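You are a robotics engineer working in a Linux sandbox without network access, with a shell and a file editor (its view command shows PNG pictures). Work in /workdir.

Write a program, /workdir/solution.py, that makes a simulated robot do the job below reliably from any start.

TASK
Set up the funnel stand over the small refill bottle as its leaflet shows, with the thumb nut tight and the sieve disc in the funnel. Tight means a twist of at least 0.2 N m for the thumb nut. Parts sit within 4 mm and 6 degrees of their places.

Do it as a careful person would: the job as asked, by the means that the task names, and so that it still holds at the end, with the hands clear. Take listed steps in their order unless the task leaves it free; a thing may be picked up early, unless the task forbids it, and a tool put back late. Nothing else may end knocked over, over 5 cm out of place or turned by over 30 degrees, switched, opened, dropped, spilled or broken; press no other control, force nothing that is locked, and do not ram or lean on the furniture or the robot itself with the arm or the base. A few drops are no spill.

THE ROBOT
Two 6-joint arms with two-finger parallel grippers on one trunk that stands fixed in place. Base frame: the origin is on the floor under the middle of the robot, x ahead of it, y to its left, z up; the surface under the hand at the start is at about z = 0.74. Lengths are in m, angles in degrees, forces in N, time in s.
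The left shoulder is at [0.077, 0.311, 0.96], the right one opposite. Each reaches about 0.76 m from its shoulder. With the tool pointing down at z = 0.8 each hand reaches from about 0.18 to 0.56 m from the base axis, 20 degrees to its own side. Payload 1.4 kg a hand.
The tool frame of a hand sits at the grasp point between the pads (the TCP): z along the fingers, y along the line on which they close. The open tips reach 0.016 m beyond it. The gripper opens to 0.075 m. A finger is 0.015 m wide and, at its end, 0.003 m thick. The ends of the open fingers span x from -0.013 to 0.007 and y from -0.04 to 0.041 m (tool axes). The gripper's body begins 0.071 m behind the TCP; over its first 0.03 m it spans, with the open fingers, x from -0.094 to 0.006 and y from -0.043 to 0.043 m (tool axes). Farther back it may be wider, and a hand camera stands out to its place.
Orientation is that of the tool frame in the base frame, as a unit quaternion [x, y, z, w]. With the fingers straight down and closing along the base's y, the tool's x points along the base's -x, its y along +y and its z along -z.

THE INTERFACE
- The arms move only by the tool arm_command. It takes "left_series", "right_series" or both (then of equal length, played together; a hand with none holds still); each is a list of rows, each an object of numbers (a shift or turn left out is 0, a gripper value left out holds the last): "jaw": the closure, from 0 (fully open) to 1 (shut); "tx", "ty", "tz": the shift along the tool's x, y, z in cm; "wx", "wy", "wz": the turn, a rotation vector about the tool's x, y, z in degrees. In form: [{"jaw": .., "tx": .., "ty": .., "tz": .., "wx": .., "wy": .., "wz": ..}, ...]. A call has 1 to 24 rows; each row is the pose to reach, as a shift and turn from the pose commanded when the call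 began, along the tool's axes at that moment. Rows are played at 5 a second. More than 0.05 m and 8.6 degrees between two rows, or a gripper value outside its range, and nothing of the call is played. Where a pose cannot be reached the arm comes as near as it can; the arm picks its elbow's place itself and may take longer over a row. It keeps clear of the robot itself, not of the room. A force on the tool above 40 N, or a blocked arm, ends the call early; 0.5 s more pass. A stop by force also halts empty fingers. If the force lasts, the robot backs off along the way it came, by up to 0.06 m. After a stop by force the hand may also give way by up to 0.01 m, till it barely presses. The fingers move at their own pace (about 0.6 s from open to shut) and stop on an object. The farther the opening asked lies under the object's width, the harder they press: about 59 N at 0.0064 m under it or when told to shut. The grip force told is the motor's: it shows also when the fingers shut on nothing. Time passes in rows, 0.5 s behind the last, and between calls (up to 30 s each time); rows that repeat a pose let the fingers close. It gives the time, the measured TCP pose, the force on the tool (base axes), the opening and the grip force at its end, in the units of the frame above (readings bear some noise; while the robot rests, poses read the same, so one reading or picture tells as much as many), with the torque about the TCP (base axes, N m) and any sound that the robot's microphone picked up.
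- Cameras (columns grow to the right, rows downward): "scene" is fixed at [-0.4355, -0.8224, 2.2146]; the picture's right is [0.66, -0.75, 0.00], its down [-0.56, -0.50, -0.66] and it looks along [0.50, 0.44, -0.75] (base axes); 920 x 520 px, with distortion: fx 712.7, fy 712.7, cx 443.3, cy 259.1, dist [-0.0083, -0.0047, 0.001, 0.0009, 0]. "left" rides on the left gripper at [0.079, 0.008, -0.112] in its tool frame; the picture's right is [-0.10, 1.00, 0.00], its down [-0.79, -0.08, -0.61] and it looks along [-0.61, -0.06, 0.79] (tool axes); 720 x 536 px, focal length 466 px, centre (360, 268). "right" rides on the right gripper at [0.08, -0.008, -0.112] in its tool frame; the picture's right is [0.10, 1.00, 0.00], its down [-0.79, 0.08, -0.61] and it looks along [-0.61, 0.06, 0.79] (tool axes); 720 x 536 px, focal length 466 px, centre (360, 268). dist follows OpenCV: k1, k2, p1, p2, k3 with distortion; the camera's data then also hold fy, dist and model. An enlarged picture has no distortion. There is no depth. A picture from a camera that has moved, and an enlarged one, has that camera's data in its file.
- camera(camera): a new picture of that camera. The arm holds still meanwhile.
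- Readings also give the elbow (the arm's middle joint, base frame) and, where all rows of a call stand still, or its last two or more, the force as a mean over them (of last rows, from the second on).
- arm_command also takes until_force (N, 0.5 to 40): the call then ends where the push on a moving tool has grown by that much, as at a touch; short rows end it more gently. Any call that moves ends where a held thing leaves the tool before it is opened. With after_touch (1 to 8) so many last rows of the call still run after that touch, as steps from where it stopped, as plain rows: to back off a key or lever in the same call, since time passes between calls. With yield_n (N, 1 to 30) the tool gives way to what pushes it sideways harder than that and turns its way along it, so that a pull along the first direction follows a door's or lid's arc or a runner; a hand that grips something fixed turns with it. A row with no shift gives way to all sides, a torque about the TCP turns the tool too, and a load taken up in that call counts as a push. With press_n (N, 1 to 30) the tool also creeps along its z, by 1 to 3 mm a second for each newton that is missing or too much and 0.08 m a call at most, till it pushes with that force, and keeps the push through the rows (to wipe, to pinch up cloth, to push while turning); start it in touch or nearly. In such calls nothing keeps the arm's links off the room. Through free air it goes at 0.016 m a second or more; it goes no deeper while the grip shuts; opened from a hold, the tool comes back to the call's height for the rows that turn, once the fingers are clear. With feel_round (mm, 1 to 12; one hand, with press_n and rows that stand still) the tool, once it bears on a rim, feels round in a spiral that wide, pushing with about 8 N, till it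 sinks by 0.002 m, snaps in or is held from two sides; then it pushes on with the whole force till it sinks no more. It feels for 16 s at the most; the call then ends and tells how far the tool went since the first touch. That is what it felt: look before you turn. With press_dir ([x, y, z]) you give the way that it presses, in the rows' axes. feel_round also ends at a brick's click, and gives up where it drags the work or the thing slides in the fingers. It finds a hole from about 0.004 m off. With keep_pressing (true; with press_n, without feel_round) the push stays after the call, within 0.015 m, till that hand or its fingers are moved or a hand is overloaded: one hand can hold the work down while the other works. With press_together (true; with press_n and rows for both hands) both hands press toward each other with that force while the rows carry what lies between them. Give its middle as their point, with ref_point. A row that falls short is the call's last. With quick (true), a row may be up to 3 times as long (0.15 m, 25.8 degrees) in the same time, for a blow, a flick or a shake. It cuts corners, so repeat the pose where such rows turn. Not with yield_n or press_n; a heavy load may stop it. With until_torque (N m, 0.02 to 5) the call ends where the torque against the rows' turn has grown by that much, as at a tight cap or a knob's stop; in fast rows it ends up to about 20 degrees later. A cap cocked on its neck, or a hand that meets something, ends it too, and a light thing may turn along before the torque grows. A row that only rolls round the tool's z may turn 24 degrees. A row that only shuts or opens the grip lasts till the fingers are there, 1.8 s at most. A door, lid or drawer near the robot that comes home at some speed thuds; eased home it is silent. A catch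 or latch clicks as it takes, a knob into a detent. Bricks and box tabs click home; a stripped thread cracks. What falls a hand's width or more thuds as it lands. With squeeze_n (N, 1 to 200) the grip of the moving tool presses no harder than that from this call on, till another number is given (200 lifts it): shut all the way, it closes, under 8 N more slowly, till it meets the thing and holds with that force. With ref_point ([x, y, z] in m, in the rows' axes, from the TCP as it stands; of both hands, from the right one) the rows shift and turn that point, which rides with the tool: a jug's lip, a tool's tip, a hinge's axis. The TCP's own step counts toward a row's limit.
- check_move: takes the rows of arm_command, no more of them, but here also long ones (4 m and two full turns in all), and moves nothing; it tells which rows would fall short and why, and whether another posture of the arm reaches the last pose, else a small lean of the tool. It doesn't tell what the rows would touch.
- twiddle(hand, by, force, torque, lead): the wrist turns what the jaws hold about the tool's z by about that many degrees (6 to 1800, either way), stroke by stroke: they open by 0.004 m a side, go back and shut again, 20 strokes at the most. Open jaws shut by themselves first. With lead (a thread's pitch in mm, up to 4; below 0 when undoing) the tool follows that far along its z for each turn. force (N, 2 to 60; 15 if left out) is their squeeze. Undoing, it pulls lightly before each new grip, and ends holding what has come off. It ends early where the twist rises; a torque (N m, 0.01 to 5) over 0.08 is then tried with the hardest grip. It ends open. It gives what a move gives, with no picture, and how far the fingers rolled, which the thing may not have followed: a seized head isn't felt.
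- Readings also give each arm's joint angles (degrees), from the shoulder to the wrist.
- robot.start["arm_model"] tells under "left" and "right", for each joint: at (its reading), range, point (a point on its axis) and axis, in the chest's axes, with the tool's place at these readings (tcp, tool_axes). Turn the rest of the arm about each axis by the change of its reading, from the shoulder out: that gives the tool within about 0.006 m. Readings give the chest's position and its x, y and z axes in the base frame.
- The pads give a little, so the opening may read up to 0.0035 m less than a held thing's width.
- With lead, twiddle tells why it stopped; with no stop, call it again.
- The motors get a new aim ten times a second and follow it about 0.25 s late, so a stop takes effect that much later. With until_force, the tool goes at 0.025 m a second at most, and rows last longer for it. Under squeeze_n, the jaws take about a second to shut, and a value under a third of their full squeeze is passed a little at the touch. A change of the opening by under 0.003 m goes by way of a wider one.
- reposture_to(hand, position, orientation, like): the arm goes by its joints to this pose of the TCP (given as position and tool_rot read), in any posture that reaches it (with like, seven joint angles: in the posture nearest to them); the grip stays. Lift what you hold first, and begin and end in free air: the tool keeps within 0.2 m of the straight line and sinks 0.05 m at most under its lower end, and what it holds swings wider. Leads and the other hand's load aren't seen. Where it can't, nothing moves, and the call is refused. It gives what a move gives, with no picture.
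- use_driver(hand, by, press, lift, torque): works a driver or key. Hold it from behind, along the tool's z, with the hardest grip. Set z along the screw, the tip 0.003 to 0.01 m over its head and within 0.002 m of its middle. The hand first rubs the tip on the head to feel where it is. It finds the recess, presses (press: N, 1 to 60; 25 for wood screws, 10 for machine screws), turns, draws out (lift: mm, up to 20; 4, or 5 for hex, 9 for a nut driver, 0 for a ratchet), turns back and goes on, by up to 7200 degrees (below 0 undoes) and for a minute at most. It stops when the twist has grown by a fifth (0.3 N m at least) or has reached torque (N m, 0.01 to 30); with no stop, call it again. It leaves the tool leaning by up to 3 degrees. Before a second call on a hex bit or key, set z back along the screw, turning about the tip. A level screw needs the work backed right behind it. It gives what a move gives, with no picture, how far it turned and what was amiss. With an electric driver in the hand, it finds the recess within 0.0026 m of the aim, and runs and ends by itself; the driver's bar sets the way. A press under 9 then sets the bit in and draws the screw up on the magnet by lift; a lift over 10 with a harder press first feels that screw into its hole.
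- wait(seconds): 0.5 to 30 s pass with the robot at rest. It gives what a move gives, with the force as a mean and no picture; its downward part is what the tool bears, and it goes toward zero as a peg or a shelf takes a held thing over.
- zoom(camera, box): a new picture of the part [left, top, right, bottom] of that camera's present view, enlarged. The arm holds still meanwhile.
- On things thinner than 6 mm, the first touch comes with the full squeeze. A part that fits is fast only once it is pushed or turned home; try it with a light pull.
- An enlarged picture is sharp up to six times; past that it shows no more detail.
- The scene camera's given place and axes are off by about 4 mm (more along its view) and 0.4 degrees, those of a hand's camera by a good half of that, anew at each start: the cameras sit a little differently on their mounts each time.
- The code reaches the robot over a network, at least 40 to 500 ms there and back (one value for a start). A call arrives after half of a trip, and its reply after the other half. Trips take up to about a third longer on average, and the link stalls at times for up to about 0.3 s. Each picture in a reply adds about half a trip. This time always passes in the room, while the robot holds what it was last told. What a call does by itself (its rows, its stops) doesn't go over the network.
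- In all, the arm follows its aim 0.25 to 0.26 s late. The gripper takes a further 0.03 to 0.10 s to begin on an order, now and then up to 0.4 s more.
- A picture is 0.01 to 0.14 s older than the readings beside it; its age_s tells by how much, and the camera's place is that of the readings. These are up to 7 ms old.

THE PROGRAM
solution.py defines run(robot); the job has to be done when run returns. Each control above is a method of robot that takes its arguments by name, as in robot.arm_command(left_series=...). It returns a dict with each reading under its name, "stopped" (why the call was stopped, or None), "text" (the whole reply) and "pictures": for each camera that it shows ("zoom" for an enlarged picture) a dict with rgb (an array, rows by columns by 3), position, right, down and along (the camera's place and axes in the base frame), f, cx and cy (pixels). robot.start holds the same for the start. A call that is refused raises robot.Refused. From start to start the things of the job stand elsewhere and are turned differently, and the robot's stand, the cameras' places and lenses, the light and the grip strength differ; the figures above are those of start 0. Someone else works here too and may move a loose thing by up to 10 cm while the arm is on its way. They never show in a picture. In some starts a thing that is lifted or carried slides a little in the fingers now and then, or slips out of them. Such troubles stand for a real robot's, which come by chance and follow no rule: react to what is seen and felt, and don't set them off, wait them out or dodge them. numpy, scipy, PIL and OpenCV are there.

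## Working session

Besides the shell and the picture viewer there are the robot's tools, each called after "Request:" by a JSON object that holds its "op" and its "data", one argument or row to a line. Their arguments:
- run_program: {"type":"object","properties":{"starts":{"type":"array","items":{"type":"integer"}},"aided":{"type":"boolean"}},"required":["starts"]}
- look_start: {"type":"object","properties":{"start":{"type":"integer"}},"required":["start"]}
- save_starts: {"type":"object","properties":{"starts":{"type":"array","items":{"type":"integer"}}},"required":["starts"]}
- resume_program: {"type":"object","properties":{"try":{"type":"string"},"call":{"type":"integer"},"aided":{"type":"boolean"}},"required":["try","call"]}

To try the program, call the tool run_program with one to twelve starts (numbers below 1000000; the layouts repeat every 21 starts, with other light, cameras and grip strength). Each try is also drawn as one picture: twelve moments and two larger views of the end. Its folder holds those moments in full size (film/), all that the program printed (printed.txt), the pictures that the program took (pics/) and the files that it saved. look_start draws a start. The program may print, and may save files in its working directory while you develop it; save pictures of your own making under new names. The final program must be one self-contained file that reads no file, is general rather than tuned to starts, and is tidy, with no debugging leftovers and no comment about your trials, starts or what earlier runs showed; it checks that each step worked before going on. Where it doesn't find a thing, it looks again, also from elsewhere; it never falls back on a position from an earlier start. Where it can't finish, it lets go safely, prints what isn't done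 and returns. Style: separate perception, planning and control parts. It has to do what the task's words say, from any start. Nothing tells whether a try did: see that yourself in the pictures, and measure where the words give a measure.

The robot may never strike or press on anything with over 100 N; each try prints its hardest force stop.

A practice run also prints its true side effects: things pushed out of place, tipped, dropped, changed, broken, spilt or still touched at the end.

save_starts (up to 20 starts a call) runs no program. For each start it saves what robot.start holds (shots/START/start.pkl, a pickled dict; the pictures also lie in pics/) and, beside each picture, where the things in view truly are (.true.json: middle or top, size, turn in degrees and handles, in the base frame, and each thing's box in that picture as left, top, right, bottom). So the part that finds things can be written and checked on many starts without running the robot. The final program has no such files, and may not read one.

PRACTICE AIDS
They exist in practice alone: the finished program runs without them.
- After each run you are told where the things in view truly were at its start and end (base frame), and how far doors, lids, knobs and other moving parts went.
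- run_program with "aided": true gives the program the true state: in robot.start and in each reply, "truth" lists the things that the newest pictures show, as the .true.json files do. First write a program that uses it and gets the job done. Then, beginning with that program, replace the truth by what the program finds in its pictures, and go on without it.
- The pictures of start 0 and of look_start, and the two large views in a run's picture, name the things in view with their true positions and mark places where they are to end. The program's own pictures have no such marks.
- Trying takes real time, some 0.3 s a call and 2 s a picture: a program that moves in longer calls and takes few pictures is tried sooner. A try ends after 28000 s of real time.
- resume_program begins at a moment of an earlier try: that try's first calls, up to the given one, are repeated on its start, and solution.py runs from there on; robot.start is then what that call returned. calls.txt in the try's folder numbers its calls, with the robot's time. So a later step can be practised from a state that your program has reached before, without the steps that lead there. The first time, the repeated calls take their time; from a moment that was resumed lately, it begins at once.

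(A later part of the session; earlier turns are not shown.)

```bash
cd /workdir && ls && ls dev dev/src runs && wc -l dev/src/*.py dev/*.py && cat dev/src/10_geometry.py dev/src/20_parts.py
```

```text
__pycache__
dev
layouts.json
pics
runs
shots
solution.py
start0
tmp
dev:
aid.py
build.sh
eng.py
exp006.py
exp007.py
exp012.py
exp014.py
exp015.py
exp016.py
lib0.py
shapes0.py
show.py
sol.py
src
truthlib.py
vis.py

dev/src:
10_geometry.py
20_parts.py
30_vision.py
35_rig.py
50_planning.py
60_control.py
65_cell.py

runs:
001_start0
004_start15
005_start12
005_start15
005_start19
006_start14
006_start15
006_start7
007_start15
008_start15
008_start7
009_start15
010_start19
011_start15
012_start25
012_start9
013_start9
014_start20
015_start20
016_start20
   211 dev/src/10_geometry.py
   190 dev/src/20_parts.py
   163 dev/src/30_vision.py
   134 dev/src/35_rig.py
   241 dev/src/50_planning.py
    96 dev/src/60_control.py
   116 dev/src/65_cell.py
   106 dev/aid.py
   201 dev/eng.py
   111 dev/exp006.py
   108 dev/exp007.py
    32 dev/exp012.py
    14 dev/exp014.py
    10 dev/exp015.py
     5 dev/exp016.py
    85 dev/lib0.py
    78 dev/shapes0.py
     6 dev/show.py
  1151 dev/sol.py
    12 dev/truthlib.py
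    15 dev/vis.py
  3085 total
import itertools
from dataclasses import dataclass

import cv2
import numpy as np
from numpy.linalg import inv, norm
from scipy.spatial.transform import Rotation

MM = 1e-3
DEG = np.pi / 180
TABLE = 0.74
X, Y, Z = np.eye(3)


class Setback(Exception):
    """A step did not work out. It may be tried again."""


# ======================================================================================
# Geometry: poses are 4 x 4 matrices, small changes of pose are (shift, rotation vector)
# ======================================================================================

def turn(vector):
    vector = np.asarray(vector, float)
    return Rotation.from_rotvec(vector.reshape(-1, 3)).as_matrix().reshape(vector.shape + (3,))


def turn_vector(rotation):
    return Rotation.from_matrix(rotation).as_rotvec()


def pose(place=(0, 0, 0), rotation=np.eye(3)):
    place = np.asarray(place, float)
    frame = np.zeros(np.broadcast_shapes(place.shape[:-1], rotation.shape[:-2]) + (4, 4))
    frame[..., :3, :3], frame[..., :3, 3], frame[..., 3, 3] = rotation, place, 1
    return frame


def spin(angle):
    return pose(rotation=turn(np.multiply.outer(angle, Z)))


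def shifted(frame, shift):
    return pose(shift) @ frame


def nudged(frame, change):
    return pose(frame[:3, 3] + change[..., :3], turn(change[..., 3:]) @ frame[:3, :3])


def gap(frame, origin):
    """The change that takes origin to frame."""
    return np.r_[frame[:3, 3] - origin[:3, 3], turn_vector(frame[:3, :3] @ origin[:3, :3].T)]


def carry(frame, points):
    """Points given in a frame (or in each of many), expressed outside it."""
    points = np.asarray(points, float)
    moved = np.atleast_2d(points) @ np.swapaxes(frame[..., :3, :3], -1, -2) + frame[..., None, :3, 3]
    return moved[..., 0, :] if points.ndim == 1 else moved


def unit(vectors):
    return vectors / (norm(vectors, axis=-1, keepdims=True) + 1e-15)


def dot(a, b):
    return (a * b).sum(-1)


def angle_between(a, b):
    return np.arccos(np.clip(dot(unit(a), unit(b)), -1, 1))


def both(rotation):
    """A rotation that acts on both halves of a change of pose."""
    return np.kron(np.eye(2), rotation)


def belief(shifts_mm, turns_deg, axes=np.eye(3)):
    """The information matrix of a pose that is known this well along and about the axes."""
    spread = np.r_[np.ones(3) * shifts_mm * MM, np.ones(3) * turns_deg * DEG]
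    return both(axes) @ np.diag(spread ** -2) @ both(axes).T


def loosened(information, floor):
    """Information after an error that is known as well as floor has been added."""
    return information - information @ np.linalg.solve(information + floor, information)


def seen_at(information, lever):
    """Information about a pose, for a point of the same body from which lever leads to its origin."""
    transport = np.eye(6)
    transport[:3, 3:] = np.cross(np.eye(3), lever).T
    return transport.T @ information @ transport


def pivoted(frame, point, vector):
    return pose(point, turn(vector)) @ pose(-point) @ frame


def tool_turn(yaw, lean):
    """Tool axes with level closing line, the fingers leaning from straight down toward yaw."""
    return turn(np.multiply.outer(yaw, Z)) @ turn(np.multiply.outer(-lean, Y)) @ np.diag([-1., 1, -1])


def straight(start, end, step=0.02, step_angle=5 * DEG):
    """Evenly spaced poses after start, up to end."""
    change = gap(end, start)
    count = int(max(1, np.ceil(norm(change[:3]) / step), np.ceil(norm(change[3:]) / step_angle)))
    return nudged(start, np.outer(np.arange(1, count + 1) / count, change))


# ======================================================================================
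# Shapes: surfaces whose edges can be looked for in pictures (sizes in mm)
# ======================================================================================

def turned(profile, x=0, sides=40):
    """A round surface. Rows: radius, height, rounding, how plainly that edge shows."""
    angles = np.arange(sides) * 2 * np.pi / sides
    circle = np.c_[np.cos(angles), np.sin(angles)] / np.cos(np.pi / sides)
    rings = [np.c_[circle * r + (x, 0), np.full(sides, z)] for r, z, *_ in profile]
    return np.array(rings) * MM, [row[2:] for row in profile], (0, 0)


def squared(profile, x=0, rounding=0):
    """A four-sided surface. Rows: half length, half width, height, rounding, plainness."""
    corners = np.array([[1, 1], [-1, 1], [-1, -1], [1, -1]])
    rings = [np.c_[corners * (a, b) + (x, 0), np.full(4, z)] for a, b, z, *_ in profile]
    return np.array(rings) * MM, [row[3:] for row in profile], (rounding, 1)


def block(half_x, half_y, bottom, top, x=0, rounding=0, foot=1):
    return squared([(0, 0, bottom, 0, 0), (half_x, half_y, bottom, rounding, foot),
                    (half_x, half_y, top, rounding, 1), (0, 0, top, 0, 0)], x, rounding)


def spread_along(starts, ends, step):
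    """Points spread over line segments, as the segment's number and the share of its length."""
    counts = np.maximum(1, np.round(norm(ends - starts, axis=1) / step)).astype(int)
    rank = np.arange(counts.sum()) - np.repeat(np.cumsum(counts) - counts, counts)
    return np.repeat(np.arange(len(counts)), counts), (rank + 0.5) / np.repeat(counts, counts)


class Shape:
    """A solid. An edge with a plainness below zero counts only against the background."""

    def __init__(self, *surfaces):
        faces, edges = [], []
        for rings, ring_marks, side_marks in surfaces:
            following = np.roll(rings, -1, 1)
            quads = np.stack([rings[:-1], following[:-1], following[1:], rings[1:]], 2)
            normals = unit(np.cross(quads[:, :, 2] - quads[:, :, 0], quads[:, :, 3] - quads[:, :, 1]))
            faces.append(quads.reshape(-1, 4, 3))
            ones = np.ones((rings.shape[1], 1))
            for i in range(len(rings) - 1):
                if i:
                    edges.append(np.hstack([rings[i], following[i], normals[i - 1], normals[i], ones * ring_marks[i]]))
                if rings[i, 0, 2] != rings[i + 1, 0, 2]:
                    edges.append(np.hstack([rings[i], rings[i + 1], normals[i], np.roll(normals[i], 1, 0),
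                                            ones * side_marks]))
        self.faces, self.edges = np.concatenate(faces), np.vstack(edges)
        corners = self.faces.reshape(-1, 3)
        self.middle = (corners.min(0) + corners.max(0)) / 2
        self.radius = norm(corners - self.middle, axis=1).max()

    def contour(self, eye, step):
        """Points on the edges that show from eye, with their directions and weights."""
        sight = eye - (self.edges[:, :3] + self.edges[:, 3:6]) / 2
        first, second = dot(self.edges[:, 6:9], sight), dot(self.edges[:, 9:12], sight)
        outer = first * second < 0
        shown = outer | ((self.edges[:, 13] > 0) & (first > 0) & (second > 0))
        edges, outer = self.edges[shown], outer[shown]
        which, share = spread_along(edges[:, :3], edges[:, 3:6], step)
        start, end, side_a, side_b, marks = np.split(edges[which], [3, 6, 9, 12], 1)
        outer, rounding, plainness = outer[which], marks[:, :1] * MM, marks[:, 1]
        sharp, along = start + (end - start) * share[:, None], unit(end - start)
        outward, grazing = unit(side_a + side_b), unit(np.cross(along, eye - sharp))
        outward[outer] = (grazing * np.sign(dot(grazing, outward))[:, None])[outer]
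        points = sharp + rounding * (outward - (side_a + side_b) / (1 + dot(side_a, side_b))[:, None])
        weights = np.where(outer, np.where(plainness < 0, -plainness, np.maximum(plainness, 0.7)), 0.7 * plainness)
        seen = ~self.hides(eye, sharp)
        return points[seen], along[seen], weights[seen]

    def hides(self, eye, points):
        rays = points - eye
        hidden = norm(np.cross(unit(rays), self.middle - eye), axis=1) < self.radius
        if hidden.any():
            rays, faces = rays[hidden], self.faces - eye
            normals = np.cross(faces[:, 2] - faces[:, 0], faces[:, 3] - faces[:, 1])
            levels = dot(normals, faces[:, 0])
            faces, normals, levels = faces[levels < 0], normals[levels < 0], levels[levels < 0]
            behind = (rays - 0.3 * MM * unit(rays)) @ normals.T < levels
            for i in range(4):
                behind &= rays @ np.cross(faces[:, i], faces[:, (i + 1) % 4]).T <= 0
            hidden[hidden] = behind.any(1)
        return hidden


class Lines:
    """Edges that show from any side, such as print."""

    def __init__(self, *lines):
        self.starts = np.vstack([line[:-1] for line in lines]) * MM
        self.ends = np.vstack([line[1:] for line in lines]) * MM
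        self.middle = self.starts.mean(0)

    def contour(self, eye, step):
        which, share = spread_along(self.starts, self.ends, step)
        span = (self.ends - self.starts)[which]
        return self.starts[which] + span * share[:, None], unit(span), np.ones(len(which))


# ======================================================================================
# The kit (sizes in mm, each part's frame at the middle of its foot)
# ======================================================================================

@dataclass(frozen=True)
class Grip:
    """A place where the pads can take a part."""
    point: tuple            # between the pads, in the part's frame
    width: float
    opening: float
    depth: float = 11       # how far that point lies beyond the TCP
    yaws: tuple = (0,)      # directions across the closing line, degrees
    cost: float = 0


@dataclass(eq=False)
class Part:
    name: str
    shape: Shape
    bulk: list              # rounded prisms: x, bottom, top, half length, half width, corner radius
    order: int = 1          # it looks alike after a turn by 360 / order degrees; 0 if it is round
    seat: tuple = None      # its place on the base: x, z
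    grips: tuple = ()
    rests: tuple = ((0, 0),)    # ways to lie on the table: tilt about y in degrees, height of its frame

    @property
    def girth(self):
        return max(half_x for _, _, _, half_x, _, _ in self.bulk) * MM

    def twins(self, count=24):
        count = self.order or count
        return spin(np.arange(count) * 2 * np.pi / count)

    def nearest(self, frame, other):
        """The pose that looks like frame and is turned most like other."""
        between = frame[:3, :3].T @ other[:3, :3]
        angle = np.arctan2(between[1, 0] - between[0, 1], between[0, 0] + between[1, 1])
        if self.order:
            angle = np.round(angle * self.order / 2 / np.pi) * 2 * np.pi / self.order
        return frame @ spin(angle)


def drum(radius, bottom, top, x=0):
    return x, bottom, top, radius, radius, radius


def brick(half_x, half_y, bottom, top, x=0):
    return x, bottom, top, half_x, half_y, 0


BASE = Part("base", Shape(
    block(95, 55, 1.5, 18, rounding=3, foot=-0.3),
    turned([(33.2, 17, 0, 0), (33.2, 18, 0, 0.3), (33.2, 22, 0, 1), (29.8, 22, 0, 1), (29.8, 18, 0, 0.3),
            (29.8, 17, 0, 0)], 35),
    squared([(13.2, 13.2, 17, 0, 0), (13.2, 13.2, 18, 0, 0.3), (13.2, 13.2, 68, 0.3, 1), (8.3, 8.3, 68, 0, 1),
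             (8.3, 8.3, 18, 0, 0), (0, 0, 18, 0, 0)], -60, 0.3)),
    [brick(95, 55, 0, 18), drum(33.2, 18, 22, 35), brick(13.2, 13.2, 18, 68, -60)])

HOLDER = Part("holder", Shape(
    block(85, 40, 0, 14, rounding=2, foot=-0.3),
    squared([(17, 17, 13, 0, 0), (17, 17, 14, 0, 0.5), (17, 17, 40, 0.5, 1), (9.3, 9.3, 40, 0, 0.5),
             (9.3, 9.3, 14, 0, 0), (0, 0, 14, 0, 0)], 50, 0.5),
    turned([(30, 13, 0, 0), (30, 14, 0, 1), (30, 80, 0.5, 1), (25, 80, 0.5, 1), (25, 15, 0, 0), (0, 15, 0, 0)], -40)),
    [brick(85, 40, 0, 14), brick(17, 17, 14, 40, 50), drum(30, 14, 80, -40)])

CUP = Part("drip cup", Shape(
    turned([(0, 0, 0, 0), (29, 0, 1, -0.4), (29, 18, 0.4, 1), (25.8, 18, 0.4, 1), (25.8, 3, 0, 0.5), (0, 3, 0, 0)])),
    [drum(29, 0, 18)], 0, (35, 18), (Grip((0, 0, 14.5), 58, 75),), ((0, 0), (180, 18)))

BOTTLE = Part("bottle", Shape(
    turned([(0, 0, 0, 0), (25, 0, 4, -0.4), (25, 29.6, 0, 1.5), (25, 36, 0, 1.5), (25, 62.9, 0, 1.5),
            (25, 69.3, 0, 1.5), (25, 85, 0, 0), (12.5, 105.5, 0, 0), (12.5, 125, 0.3, 0.6), (11.3, 125, 0, 0),
            (11.3, 100, 0, 0), (0, 100, 0, 0)])),
    [drum(25, 0, 90), drum(20, 90, 102), drum(12.5, 102, 125)], 0, (35, 21),
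    (Grip((0, 0, 72), 50, 75, 4), Grip((0, 0, 116), 25, 55, 8, cost=0.6)), ((0, 0), (90, 25)))

POST = Part("post", Shape(
    block(8, 8, 0, 162, rounding=0.4), block(4.9, 4.9, 161, 173.5, rounding=1),
    turned([(3, 172, 0, 0), (3, 190, 1.5, 0), (0, 190, 0, 0)], sides=16)),
    [brick(8, 8, 0, 162), brick(5, 5, 162, 190)], 4, (-60, 18),
    (Grip((0, 0, 120), 16, 46, 4), Grip((0, 0, 145), 16, 46, 4, cost=0.3)), ((0, 0), (90, 8)))

RING_ARM = Part("ring arm", Shape(
    squared([(5.5, 5.5, 1, 0, 0), (5.5, 5.5, 0, 0, 0.5), (13, 13, 0, 0.5, -0.5), (13, 13, 12, 0.5, 1),
             (5.5, 5.5, 12, 0, 1), (5.5, 5.5, 1, 0, 0)], rounding=0.5),
    block(27, 7.8, 0, 12, 37, 0.5, -0.5),
    turned([(25.4, 1, 0, 0), (25.4, 0, 0, -0.7), (34, 0, 0.5, -0.5), (34, 12, 0.5, 1), (25.4, 12, 0.5, 1),
            (25.4, 1, 0, 0)], 95)),
    [brick(13, 13, 0, 12), brick(27, 7.8, 0, 12, 37), drum(34, 0, 12, 95)], 1, (-60, 180),
    (Grip((35, 0, 11), 15.6, 40, yaws=(0, 180)),
     Grip((95, 0, 11), 68, 75, yaws=(0, 25, 50, 130, 155, 180, 205, 230, 310, 335), cost=1)))

NUT = Part("thumb nut", Shape(
    turned([(0, 0, 0, 0), (8, 0, 0, 0), (8, 4, 0, 0), (13.3, 4, 0, -0.7), (13.3, 14, 0, 1), (3.25, 14, 0, 1),
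            (3.25, 1, 0, 0), (0, 1, 0, 0)], sides=24)),
    [drum(13.3, 0, 14)], 0, (-60, 192), (Grip((0, 0, 11), 26.6, 48),))

FUNNEL = Part("funnel", Shape(
    turned([(0, 0, 0, 0), (4.9, 0, 0.5, -0.5), (6.4, 30, 0, 0), (24, 62.5, 0, 0), (29, 62.5, 0.5, -1),
            (29, 79, 0.4, 1), (26.3, 79, 0.4, 1), (26.3, 64.5, 0, 0.3), (21.4, 64.5, 0, 0.6), (21.4, 62.5, 0, 0),
            (3, 32, 0, 0), (0, 32, 0, 0)])),
    [drum(6.4, 0, 33), drum(13, 33, 44), drum(21, 44, 58), drum(29, 58, 79)], 0, (35, 129.5),
    (Grip((0, 0, 73), 58, 75),), ((0, 0), (180, 79), (69, 4.6)))

SIEVE = Part("sieve disc", Shape(
    turned([(0, 0, 0, 0), (25, 0, 0.8, -0.4), (25, 3.8, 0.8, 1), (22.1, 3.8, 0, 1), (6, 3.8, 0, 0.3),
            (6, 30, 2, 0), (0, 30, 0, 0)])),
    [drum(25, 0, 4), drum(6, 4, 30)], 0, (35, 194), (Grip((0, 0, 24), 12, 36),))

KIT = (CUP, BOTTLE, POST, RING_ARM, NUT, FUNNEL, SIEVE)


# ======================================================================================
# The robot's build
# ======================================================================================

SIDES = {"left": 1, "right": -1}
OPEN = 0.075
UPPER_ARM, FOREARM, WRIST_LINK, ELBOW_KINK = 0.264, 0.2522, 0.074, 13.76 * DEG
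WRIST = np.array([-0.044, 0, -0.1663])
LOWEST_JOINTS = np.array([-145, -88, 20, -88, -88, -118]) * DEG
HIGHEST_JOINTS = np.array([145, 118, 175, 88, 88, 118]) * DEG


def shoulder(side):
    return np.array([0.06, 0.3 * SIDES[side], 0.96])


def joints_for(side, tool):
    """Joint angles for one or many tool poses; out of reach, the arm is stretched toward them."""
    wrist = carry(tool, WRIST) - shoulder(side)
    swing = np.arctan2(wrist[..., 1], wrist[..., 0])
    out, across, _ = np.moveaxis(turn(np.multiply.outer(swing, Z)), -1, 0)
    tool_x, tool_z = tool[..., :3, 0], tool[..., :3, 2]
    aside = np.clip(dot(tool_z, across), -1, 1)
    link = unit(tool_z - aside[..., None] * across)
    inward = np.cross(across, link)
    roll = np.arctan2(dot(np.cross(inward, tool_x), tool_z), dot(inward, tool_x))
    end = wrist - WRIST_LINK * link
    reach, rise = dot(end, out) - 0.02, end[..., 2]
    bend = np.arccos(np.clip((reach ** 2 + rise ** 2 - UPPER_ARM ** 2 - FOREARM ** 2) / (2 * UPPER_ARM * FOREARM), -1, 1))
    lift = np.arctan2(reach, rise) - np.arctan2(FOREARM * np.sin(bend), UPPER_ARM + FOREARM * np.cos(bend))
    pitch = np.arctan2(dot(link, out), link[..., 2]) % (2 * np.pi) - lift - bend - ELBOW_KINK
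    return np.stack([swing, lift, bend + ELBOW_KINK, pitch, np.arcsin(aside), roll], -1)


def chain(side, joints):
    """A point on each joint's axis, the axes and the tool's pose, for one or many postures."""
    _, lift, elbow, pitch, aside, roll = np.moveaxis(joints[..., None], -2, 0)
    out, across, up = np.moveaxis(turn(np.multiply.outer(joints[..., 0], Z)), -1, 0)
    upper, fore, link = (np.sin(a) * out + np.cos(a) * up for a in (lift, lift + elbow - ELBOW_KINK, lift + elbow + pitch))
    steps = [0 * out, 0.02 * out, UPPER_ARM * upper, FOREARM * fore, WRIST_LINK * link, 0 * out]
    points = shoulder(side) + np.cumsum(np.stack(steps, -2), -2)
    outward = np.cross(link, across)
    tool_z = np.cos(aside) * link + np.sin(aside) * across
    tool_x = -np.cos(roll) * outward - np.sin(roll) * np.cross(tool_z, outward)
    rotation = np.stack([tool_x, np.cross(tool_z, tool_x), tool_z], -1)
    axes = np.stack([up, across, across, across, outward, tool_z], -2)
    return points, axes, pose(points[..., 5, :] - rotation @ WRIST, rotation)


def weight_torques(points, axes, tool):
    """About what the arm's own weight puts on each joint."""
    centres = (points[..., 1:5, :] + points[..., 2:, :]) / 2
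    centres = np.concatenate([centres, carry(tool, [[-0.04, 0, -0.09]])], -2)
    borne = np.triu(np.ones((6, 5)), -1) * [1, 1, 0.4, 0.35, 0.6] * 9.81
    return dot(axes, np.cross(Z, borne @ centres - borne.sum(1)[:, None] * points))


def joint_margin(joints):
    return np.minimum(joints - LOWEST_JOINTS, HIGHEST_JOINTS - joints).min(-1)


def finger_edges(width):
    edge = np.array([[8.7, 18, -44.2], [8.5, 6.2, -15.6], [6.5, 2.6, 14], [6.5, 0, 14], [-5.1, 0, 14],
                     [-21.8, 0, -7.2], [-38.3, 0, -34.2]]) + Y * width / MM / 2
    return Lines(edge, edge * [1, -1, 1])


def hand_shape(width):
    """The hand, a little too large, for telling what it hides."""
    surfaces = [block(52, 75, -105, -61, -44), block(34, 34, -205, -105, -44)]
    for sign in (1, -1):
        rings = np.array([[[8, -1, z], [8, thick, z], [back, thick, z], [back, -1, z]] if thick else [[0, 0, z]] * 4
                          for thick, z, back in ((0, -66, 0), (25, -66, -62), (25, -55, -54), (8, -15, -29),
                                                 (3, 15, -7), (0, 15, 0))]) * MM + Y * width / 2
        surfaces.append((rings[:, ::sign] * [1, sign, 1], [(0, 0)] * 6, (0, 0)))
    return Shape(*surfaces)
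```

```bash
cd /workdir && cat dev/src/30_vision.py dev/src/35_rig.py
```

```text
# ======================================================================================
# Perception: pictures, and fitting shapes to their edges
# ======================================================================================

def camera_frame(picture):
    axes = np.c_[picture["right"], picture["down"], picture["along"]]
    return pose(picture["position"], Rotation.from_matrix(axes).as_matrix())


class View:
    """A picture with the best guess of where it was taken, and of what is in the way in it."""

    def __init__(self, camera, picture):
        self.camera = camera
        self.told = self.frame = camera_frame(picture)
        self.focal = np.array([picture["f"], picture.get("fy", picture["f"])])
        self.centre = np.array([picture["cx"], picture["cy"]]) - 0.5
        self.rgb = np.asarray(picture["rgb"], np.uint8)
        if picture.get("dist") is not None:
            lens = np.r_[np.c_[np.diag(self.focal), self.centre], [Z]]
            self.rgb = cv2.undistort(self.rgb, lens, np.array(picture["dist"], float))
        self.soft = cv2.GaussianBlur(self.rgb.astype(np.float32) + 12, (0, 0), 0.8)
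        self.size = np.array(self.rgb.shape[1::-1])
        self.screens = []

    @property
    def eye(self):
        return self.frame[:3, 3]

    def pixels(self, points):
        local = (np.asarray(points) - self.eye) @ self.frame[:3, :3]
        return local[..., :2] / np.maximum(local[..., 2:], 1e-4) * self.focal + self.centre

    def scale(self, point):
        """Pixels per metre at a point."""
        return self.focal[0] / max(0.03, (point - self.eye) @ self.frame[:3, 2])

    def at_height(self, pixels, height):
        flat = (np.asarray(pixels, float) - self.centre) / self.focal
        rays = np.concatenate([flat, np.ones_like(flat[..., :1])], -1) @ self.frame[:3, :3].T
        return self.eye + rays * ((height - self.eye[2]) / np.minimum(rays[..., 2:], -1e-6))

    def shows(self, points, screens=()):
        pixels = self.pixels(points)
        shown = ((pixels > 3) & (pixels < self.size - 4)).all(1)
        for shape, frame in [*self.screens, *screens]:
            back = inv(frame)
            shown[shown] = ~shape.hides(carry(back, self.eye), carry(back, points[shown]))
        return shown


class Outline:
    """Where a shape's edges are expected in a view."""

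    def __init__(self, shape, frame, view, screens, spacing=7):
        step = max(spacing / view.scale(carry(frame, shape.middle)), 1.0 * MM)
        points, along, weights = shape.contour(carry(inv(frame), view.eye), step)
        points, along = carry(frame, points), along @ frame[:3, :3].T
        shown = view.shows(points, screens)
        self.view, self.points, self.weights = view, points[shown], weights[shown]
        self.share = self.weights.sum() / max(weights.sum(), 1e-9)
        self.pixels = view.pixels(self.points)
        self.tangents = unit(view.pixels(self.points + along[shown] * 1e-4) - self.pixels)
        self.normals = self.tangents @ [[0, 1], [-1, 0]]
        local = (self.points - view.eye) @ view.frame[:3, :3]
        across = self.normals * view.focal / local[:, 2:]
        push = np.c_[across, -dot(across, local[:, :2]) / local[:, 2]] @ view.frame[:3, :3].T
        self.slopes = np.c_[push, np.cross(self.points - frame[:3, 3], push)]

    def edges_near(self, reach):
        """For each point and whole offset across the outline: place and strength of the next edge."""
        steps = np.arange(-reach - 2, reach + 3)[:, None]
        strip = sum(sample(self.view.soft, (self.pixels + side * self.tangents)[:, None] + steps * self.normals[:, None])
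                    for side in (-2, 0, 2))
        slope = (strip[:, 2:] - strip[:, :-2]) / 2
        steep, plain = norm(slope, axis=2), contrast(slope / strip[:, 1:-1])[:, 1:-1]
        before, here, after = steep[:, :-2], steep[:, 1:-1], steep[:, 2:]
        peak = (here >= before) & (here > after) & (plain > 0.006)
        peak &= here > 0.3 * cv2.dilate(here, np.ones((1, 7), np.uint8))
        offsets = np.arange(-reach, reach + 1)
        place = offsets + np.clip(0.5 * (before - after) / np.minimum(before - 2 * here + after, -1e-9), -0.5, 0.5)
        strength = peak * plain ** 2 / (plain ** 2 + 0.018 ** 2)
        best = (strength[:, None] / (1 + (offsets[:, None] - offsets) ** 2 / 6)).argmax(2)
        return np.take_along_axis(place, best, 1), np.take_along_axis(strength, best, 1)

    def best_shift(self, reach):
        """The shift in pixels that lays the outline on most edges, and how well it lies there."""
        coarse = max(1, reach // 12)
        low = np.maximum(self.pixels.min(0) - reach - 4 * coarse, 0).astype(int)
        high = (self.pixels.max(0) + reach + 4 * coarse).astype(int)
        patch = cv2.GaussianBlur(np.log(self.view.soft[low[1]:high[1], low[0]:high[0]]), (0, 0), 0.5 * coarse)
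        patch = patch[::coarse, ::coarse]
        steps = np.arange(-(reach // coarse), reach // coarse + 1)
        shifts = np.stack(np.meshgrid(steps, steps), -1).reshape(-1, 2)
        places = (self.pixels - low)[:, None] / coarse + shifts
        dx, dy = (sample(cv2.Sobel(patch, cv2.CV_32F, i, 1 - i, scale=1 / 8), places) for i in (1, 0))
        nx, ny = self.normals.T.astype(np.float32)[:, :, None, None]
        across, along = contrast(dx * nx + dy * ny), contrast(dx * ny - dy * nx)
        support = self.weights @ (np.maximum(across - 1.5 * along, 0) / (across + 0.04)) / self.weights.sum()
        return shifts[support.argmax()] * coarse, support.max()


def sample(image, places):
    return cv2.remap(image, places.astype(np.float32), None, cv2.INTER_LINEAR, borderMode=cv2.BORDER_REPLICATE)


def contrast(slope):
    """The size of a relative change of colour; hue counts more than brightness."""
    grey = slope.mean(-1, keepdims=True)
    return np.sqrt(grey[..., 0] ** 2 + 3 * ((slope - grey) ** 2).sum(-1))


@dataclass
class Fit:
    frame: np.ndarray
    information: np.ndarray
    score: float = 0.0      # share of the outline in sight that lies on edges
    share: float = 0.0      # share of the outline that is in sight


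def slide(shape, frame, view, prior, screens, distance):
    """Shift a pose so that its outline falls on the best edges within a distance."""
    outline = Outline(shape, frame, view, screens, 10)
    if len(outline.weights) < 8:
        return frame, 0.0
    shift, support = outline.best_shift(int(distance * view.scale(carry(frame, shape.middle))) + 2)
    weighted = outline.slopes.T * outline.weights / outline.weights.sum() * 10
    return nudged(frame, np.linalg.solve(weighted @ outline.slopes + prior, weighted @ outline.normals @ shift)), support


def refine(shape, frame, guess, views, prior, screens, span, tries):
    """One round of fitting, from many starts within span of frame at once."""
    outlines = [outline for outline in (Outline(shape, frame, view, screens) for view in views) if len(outline.weights)]
    if not outlines:
        return Fit(frame, np.zeros((6, 6)))
    reach = int(np.clip(max(span * o.view.scale(o.points.mean(0)) for o in outlines), 3, 30)) + 2
    place, strength = map(np.concatenate, zip(*(o.edges_near(reach) for o in outlines)))
    slopes, weights = np.vstack([o.slopes for o in outlines]), np.concatenate([o.weights for o in outlines])
    pull, rows = gap(guess, frame), np.arange(len(weights))
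    spread = np.linalg.cholesky(inv(slopes.T @ slopes / len(rows) / (0.3 * reach) ** 2 + prior))
    changes = np.random.default_rng(0).normal(size=(tries, 6)) @ spread.T
    changes[0] = 0
    products = (slopes[:, :, None] * slopes[:, None]).reshape(-1, 36)
    for tolerance in (4, 3, 2.5, 2, 1.5, 1.2, 1.2):
        moved = changes @ slopes.T
        column = np.clip(np.round(moved).astype(int) + reach, 0, 2 * reach)
        found, firm = place[rows, column], weights * strength[rows, column]
        trust = firm / (1 + ((found - moved) / tolerance) ** 2) ** 2 / 4
        information = (trust @ products).reshape(-1, 6, 6)
        changes = np.linalg.solve(information + prior, ((trust * found) @ slopes + prior @ pull)[..., None])[..., 0]
    scores = dot(firm, np.exp(-0.5 * (found - changes @ slopes.T) ** 2)) / weights.sum()
    best = (scores - 0.004 * dot((changes - pull) @ prior, changes - pull)).argmax()
    return Fit(nudged(frame, changes[best]), information[best], scores[best], max(o.share for o in outlines))


def fit(shape, guess, views, prior, screens=(), search=0.0, spans=(0.008, 0.004)):
    """The pose near guess at which a shape's edges lie best on those of the views."""
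    frame = slide(shape, guess, views[0], prior, screens, search)[0] if search else guess
    for span in spans:
        frame = refine(shape, frame, guess, views, prior, screens, span, 100).frame
    return refine(shape, frame, guess, views, prior, screens, 0.001, 1)


# ======================================================================================
# Perception: where the hands and cameras truly are
# ======================================================================================

@dataclass(eq=False)
class Mark:
    """A thing that rests on the table for as long as it is sighted."""
    part: Part
    frame: np.ndarray


def trust(part, view, found):
    """What a fit tells, allowing for flaws of the shape; distance along the line of sight is least sure."""
    sight = carry(found.frame, part.shape.middle) - view.eye
    across = unit(np.cross(view.frame[:3, 1], sight))
    axes = np.c_[across, np.cross(unit(sight), across), unit(sight)]
    flaw = 0.25 * MM / part.girth
    information = loosened(found.information, belief([0.2, 0.2, flaw * norm(sight) / MM], flaw / DEG, axes))
    if not part.order:
        axis = np.r_[0, 0, 0, found.frame[:3, 2]]
        information = loosened(information, 1e12 * (np.eye(6) - np.outer(axis, axis)) + np.eye(6))
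    return information


class Rig:
    """The errors of the readings, estimated from things that stay put and are seen from many sides.

    Each camera has 24 numbers: joint zeros, joint give under weight, the pose of the arm's foot
    and that of the camera on its mount. The scene camera uses only the last six.
    """

    def __init__(self, tools, views):
        self.mounts = {side: inv(tools[side]) @ views[side].told for side in SIDES}
        self.errors = {name: np.zeros(24) for name in views}
        spread = np.r_[np.array([0.7, 0.7, 0.7, 3.5, 3.5, 4.0, 0.01, 0.05, 0.12, 0.6, 1.0, 2.0]) * DEG,
                       np.array([10, 10, 6]) * MM, np.array([0.4, 0.7, 0.3]) * DEG, [2.5 * MM] * 3, [0.25 * DEG] * 3]
        self.priors = {name: np.diag(spread ** -2) for name in views}
        self.priors["scene"][18:, 18:] = belief([4, 4, 8], 0.4)
        self.guesses = {name: np.zeros(24) for name in views}
        self.sightings = []

    def foot(self, side):
        return nudged(pose(shoulder(side)), self.errors[side][12:18]) @ pose(-shoulder(side))

    def joint_errors(self, side, joints):
        return self.errors[side][:6] + self.errors[side][6:12] * weight_torques(*chain(side, joints))

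    def true_tool(self, side, reading):
        joints = joints_for(side, reading)
        bent = chain(side, joints + self.joint_errors(side, joints))[2]
        return self.foot(side) @ bent @ inv(chain(side, joints)[2]) @ reading

    def joints(self, side, tool):
        """The joint readings at which the tool truly has this pose."""
        joints = joints_for(side, inv(self.foot(side)) @ tool)
        return joints - self.joint_errors(side, joints - self.errors[side][:6])

    def links(self, side, joints):
        """The true joint points, axes and tool pose at these readings."""
        points, axes, tool = chain(side, joints + self.joint_errors(side, joints))
        foot = self.foot(side)
        return carry(foot, points), axes @ foot[:3, :3].T, foot @ tool

    def lens(self, side):
        """The hand camera's pose in the tool's frame."""
        return self.mounts[side] @ nudged(pose(), self.errors[side][18:])

    def true_camera(self, name, told):
        if name == "scene":
            return told @ nudged(pose(), self.errors[name][18:])
        return self.true_tool(name, told @ inv(self.mounts[name])) @ self.lens(name)

    def slopes(self, name, told, point):
        """How a point that a camera sees moves with each of that camera's errors."""
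        camera = self.true_camera(name, told)
        slopes = np.zeros((6, 24))
        slopes[:3, 18:21] = camera[:3, :3]
        hinges = [(slice(21, 24), camera[:3, 3], camera[:3, :3].T)]
        if name != "scene":
            points, axes, tool = self.links(name, joints_for(name, told @ inv(self.mounts[name])))
            hinges += [(slice(0, 6), points, axes), (slice(15, 18), shoulder(name), np.eye(3))]
            slopes[:3, 12:15] = np.eye(3)
        for columns, centres, directions in hinges:
            slopes[:, columns] = np.c_[np.cross(directions, point - centres), directions].T
        if name != "scene":
            slopes[:, 6:12] = slopes[:, :6] * weight_torques(points, axes, tool)
        return slopes

    def use_fingers(self, side, view, fingers):
        """Fix a camera's place on its hand from a fit of the fingers in its picture."""
        lens = inv(fingers.frame) @ view.frame
        slopes = np.eye(6)
        slopes[:3, 3:] = np.cross(np.eye(3), -lens[:3, 3]).T
        slopes = both(fingers.frame[:3, :3]) @ slopes @ both(lens[:3, :3])
        seen = slopes.T @ loosened(fingers.information, belief(0.2, 0.1)) @ slopes
        self.priors[side][18:, 18:] += seen
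        change = gap(inv(self.mounts[side]) @ lens, pose())
        self.errors[side][18:] = self.guesses[side][18:] = np.linalg.solve(self.priors[side][18:, 18:], seen @ change)

    def add_sighting(self, mark, view, found):
        information = loosened(trust(mark.part, view, found), belief(0.6, 0.15))
        to_camera = both(view.frame[:3, :3].T)
        self.sightings.append((view.camera, view.told, mark, inv(view.frame) @ found.frame,
                               to_camera @ information @ to_camera.T))

    def solve(self, rounds=4):
        """Adjust the errors and the marks to all sightings; those that disagree count less."""
        columns = {name: np.arange(24) + 24 * i for i, name in enumerate(self.errors)}
        marks = dict.fromkeys(sighting[2] for sighting in self.sightings)
        columns.update({mark: np.arange(3) + 72 + 3 * i for i, mark in enumerate(marks)})
        size, on_table = 72 + 3 * len(marks), np.eye(6)[:, [0, 1, 5]]
        for round_number in range(rounds):
            matrix, pull = np.eye(size), np.zeros(size)
            for name, prior in self.priors.items():
                matrix[np.ix_(columns[name], columns[name])] += prior
                pull[columns[name]] = prior @ (self.guesses[name] - self.errors[name])
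            for name, told, mark, relative, information in self.sightings:
                camera = self.true_camera(name, told)
                seen = mark.part.nearest(camera @ relative, mark.frame)
                miss = gap(mark.frame, seen)
                weight = both(camera[:3, :3]) @ information @ both(camera[:3, :3]).T
                if round_number:
                    weight = weight / (1 + miss @ weight @ miss / 20)
                slopes = np.c_[self.slopes(name, told, seen[:3, 3]), -on_table]
                used = np.r_[columns[name], columns[mark]]
                matrix[np.ix_(used, used)] += slopes.T @ weight @ slopes
                pull[used] += slopes.T @ weight @ miss
            step = np.linalg.solve(matrix, pull)
            for name in self.errors:
                self.errors[name] = self.errors[name] + step[columns[name]]
            for mark in marks:
                mark.frame = nudged(mark.frame, on_table @ step[columns[mark]])
```

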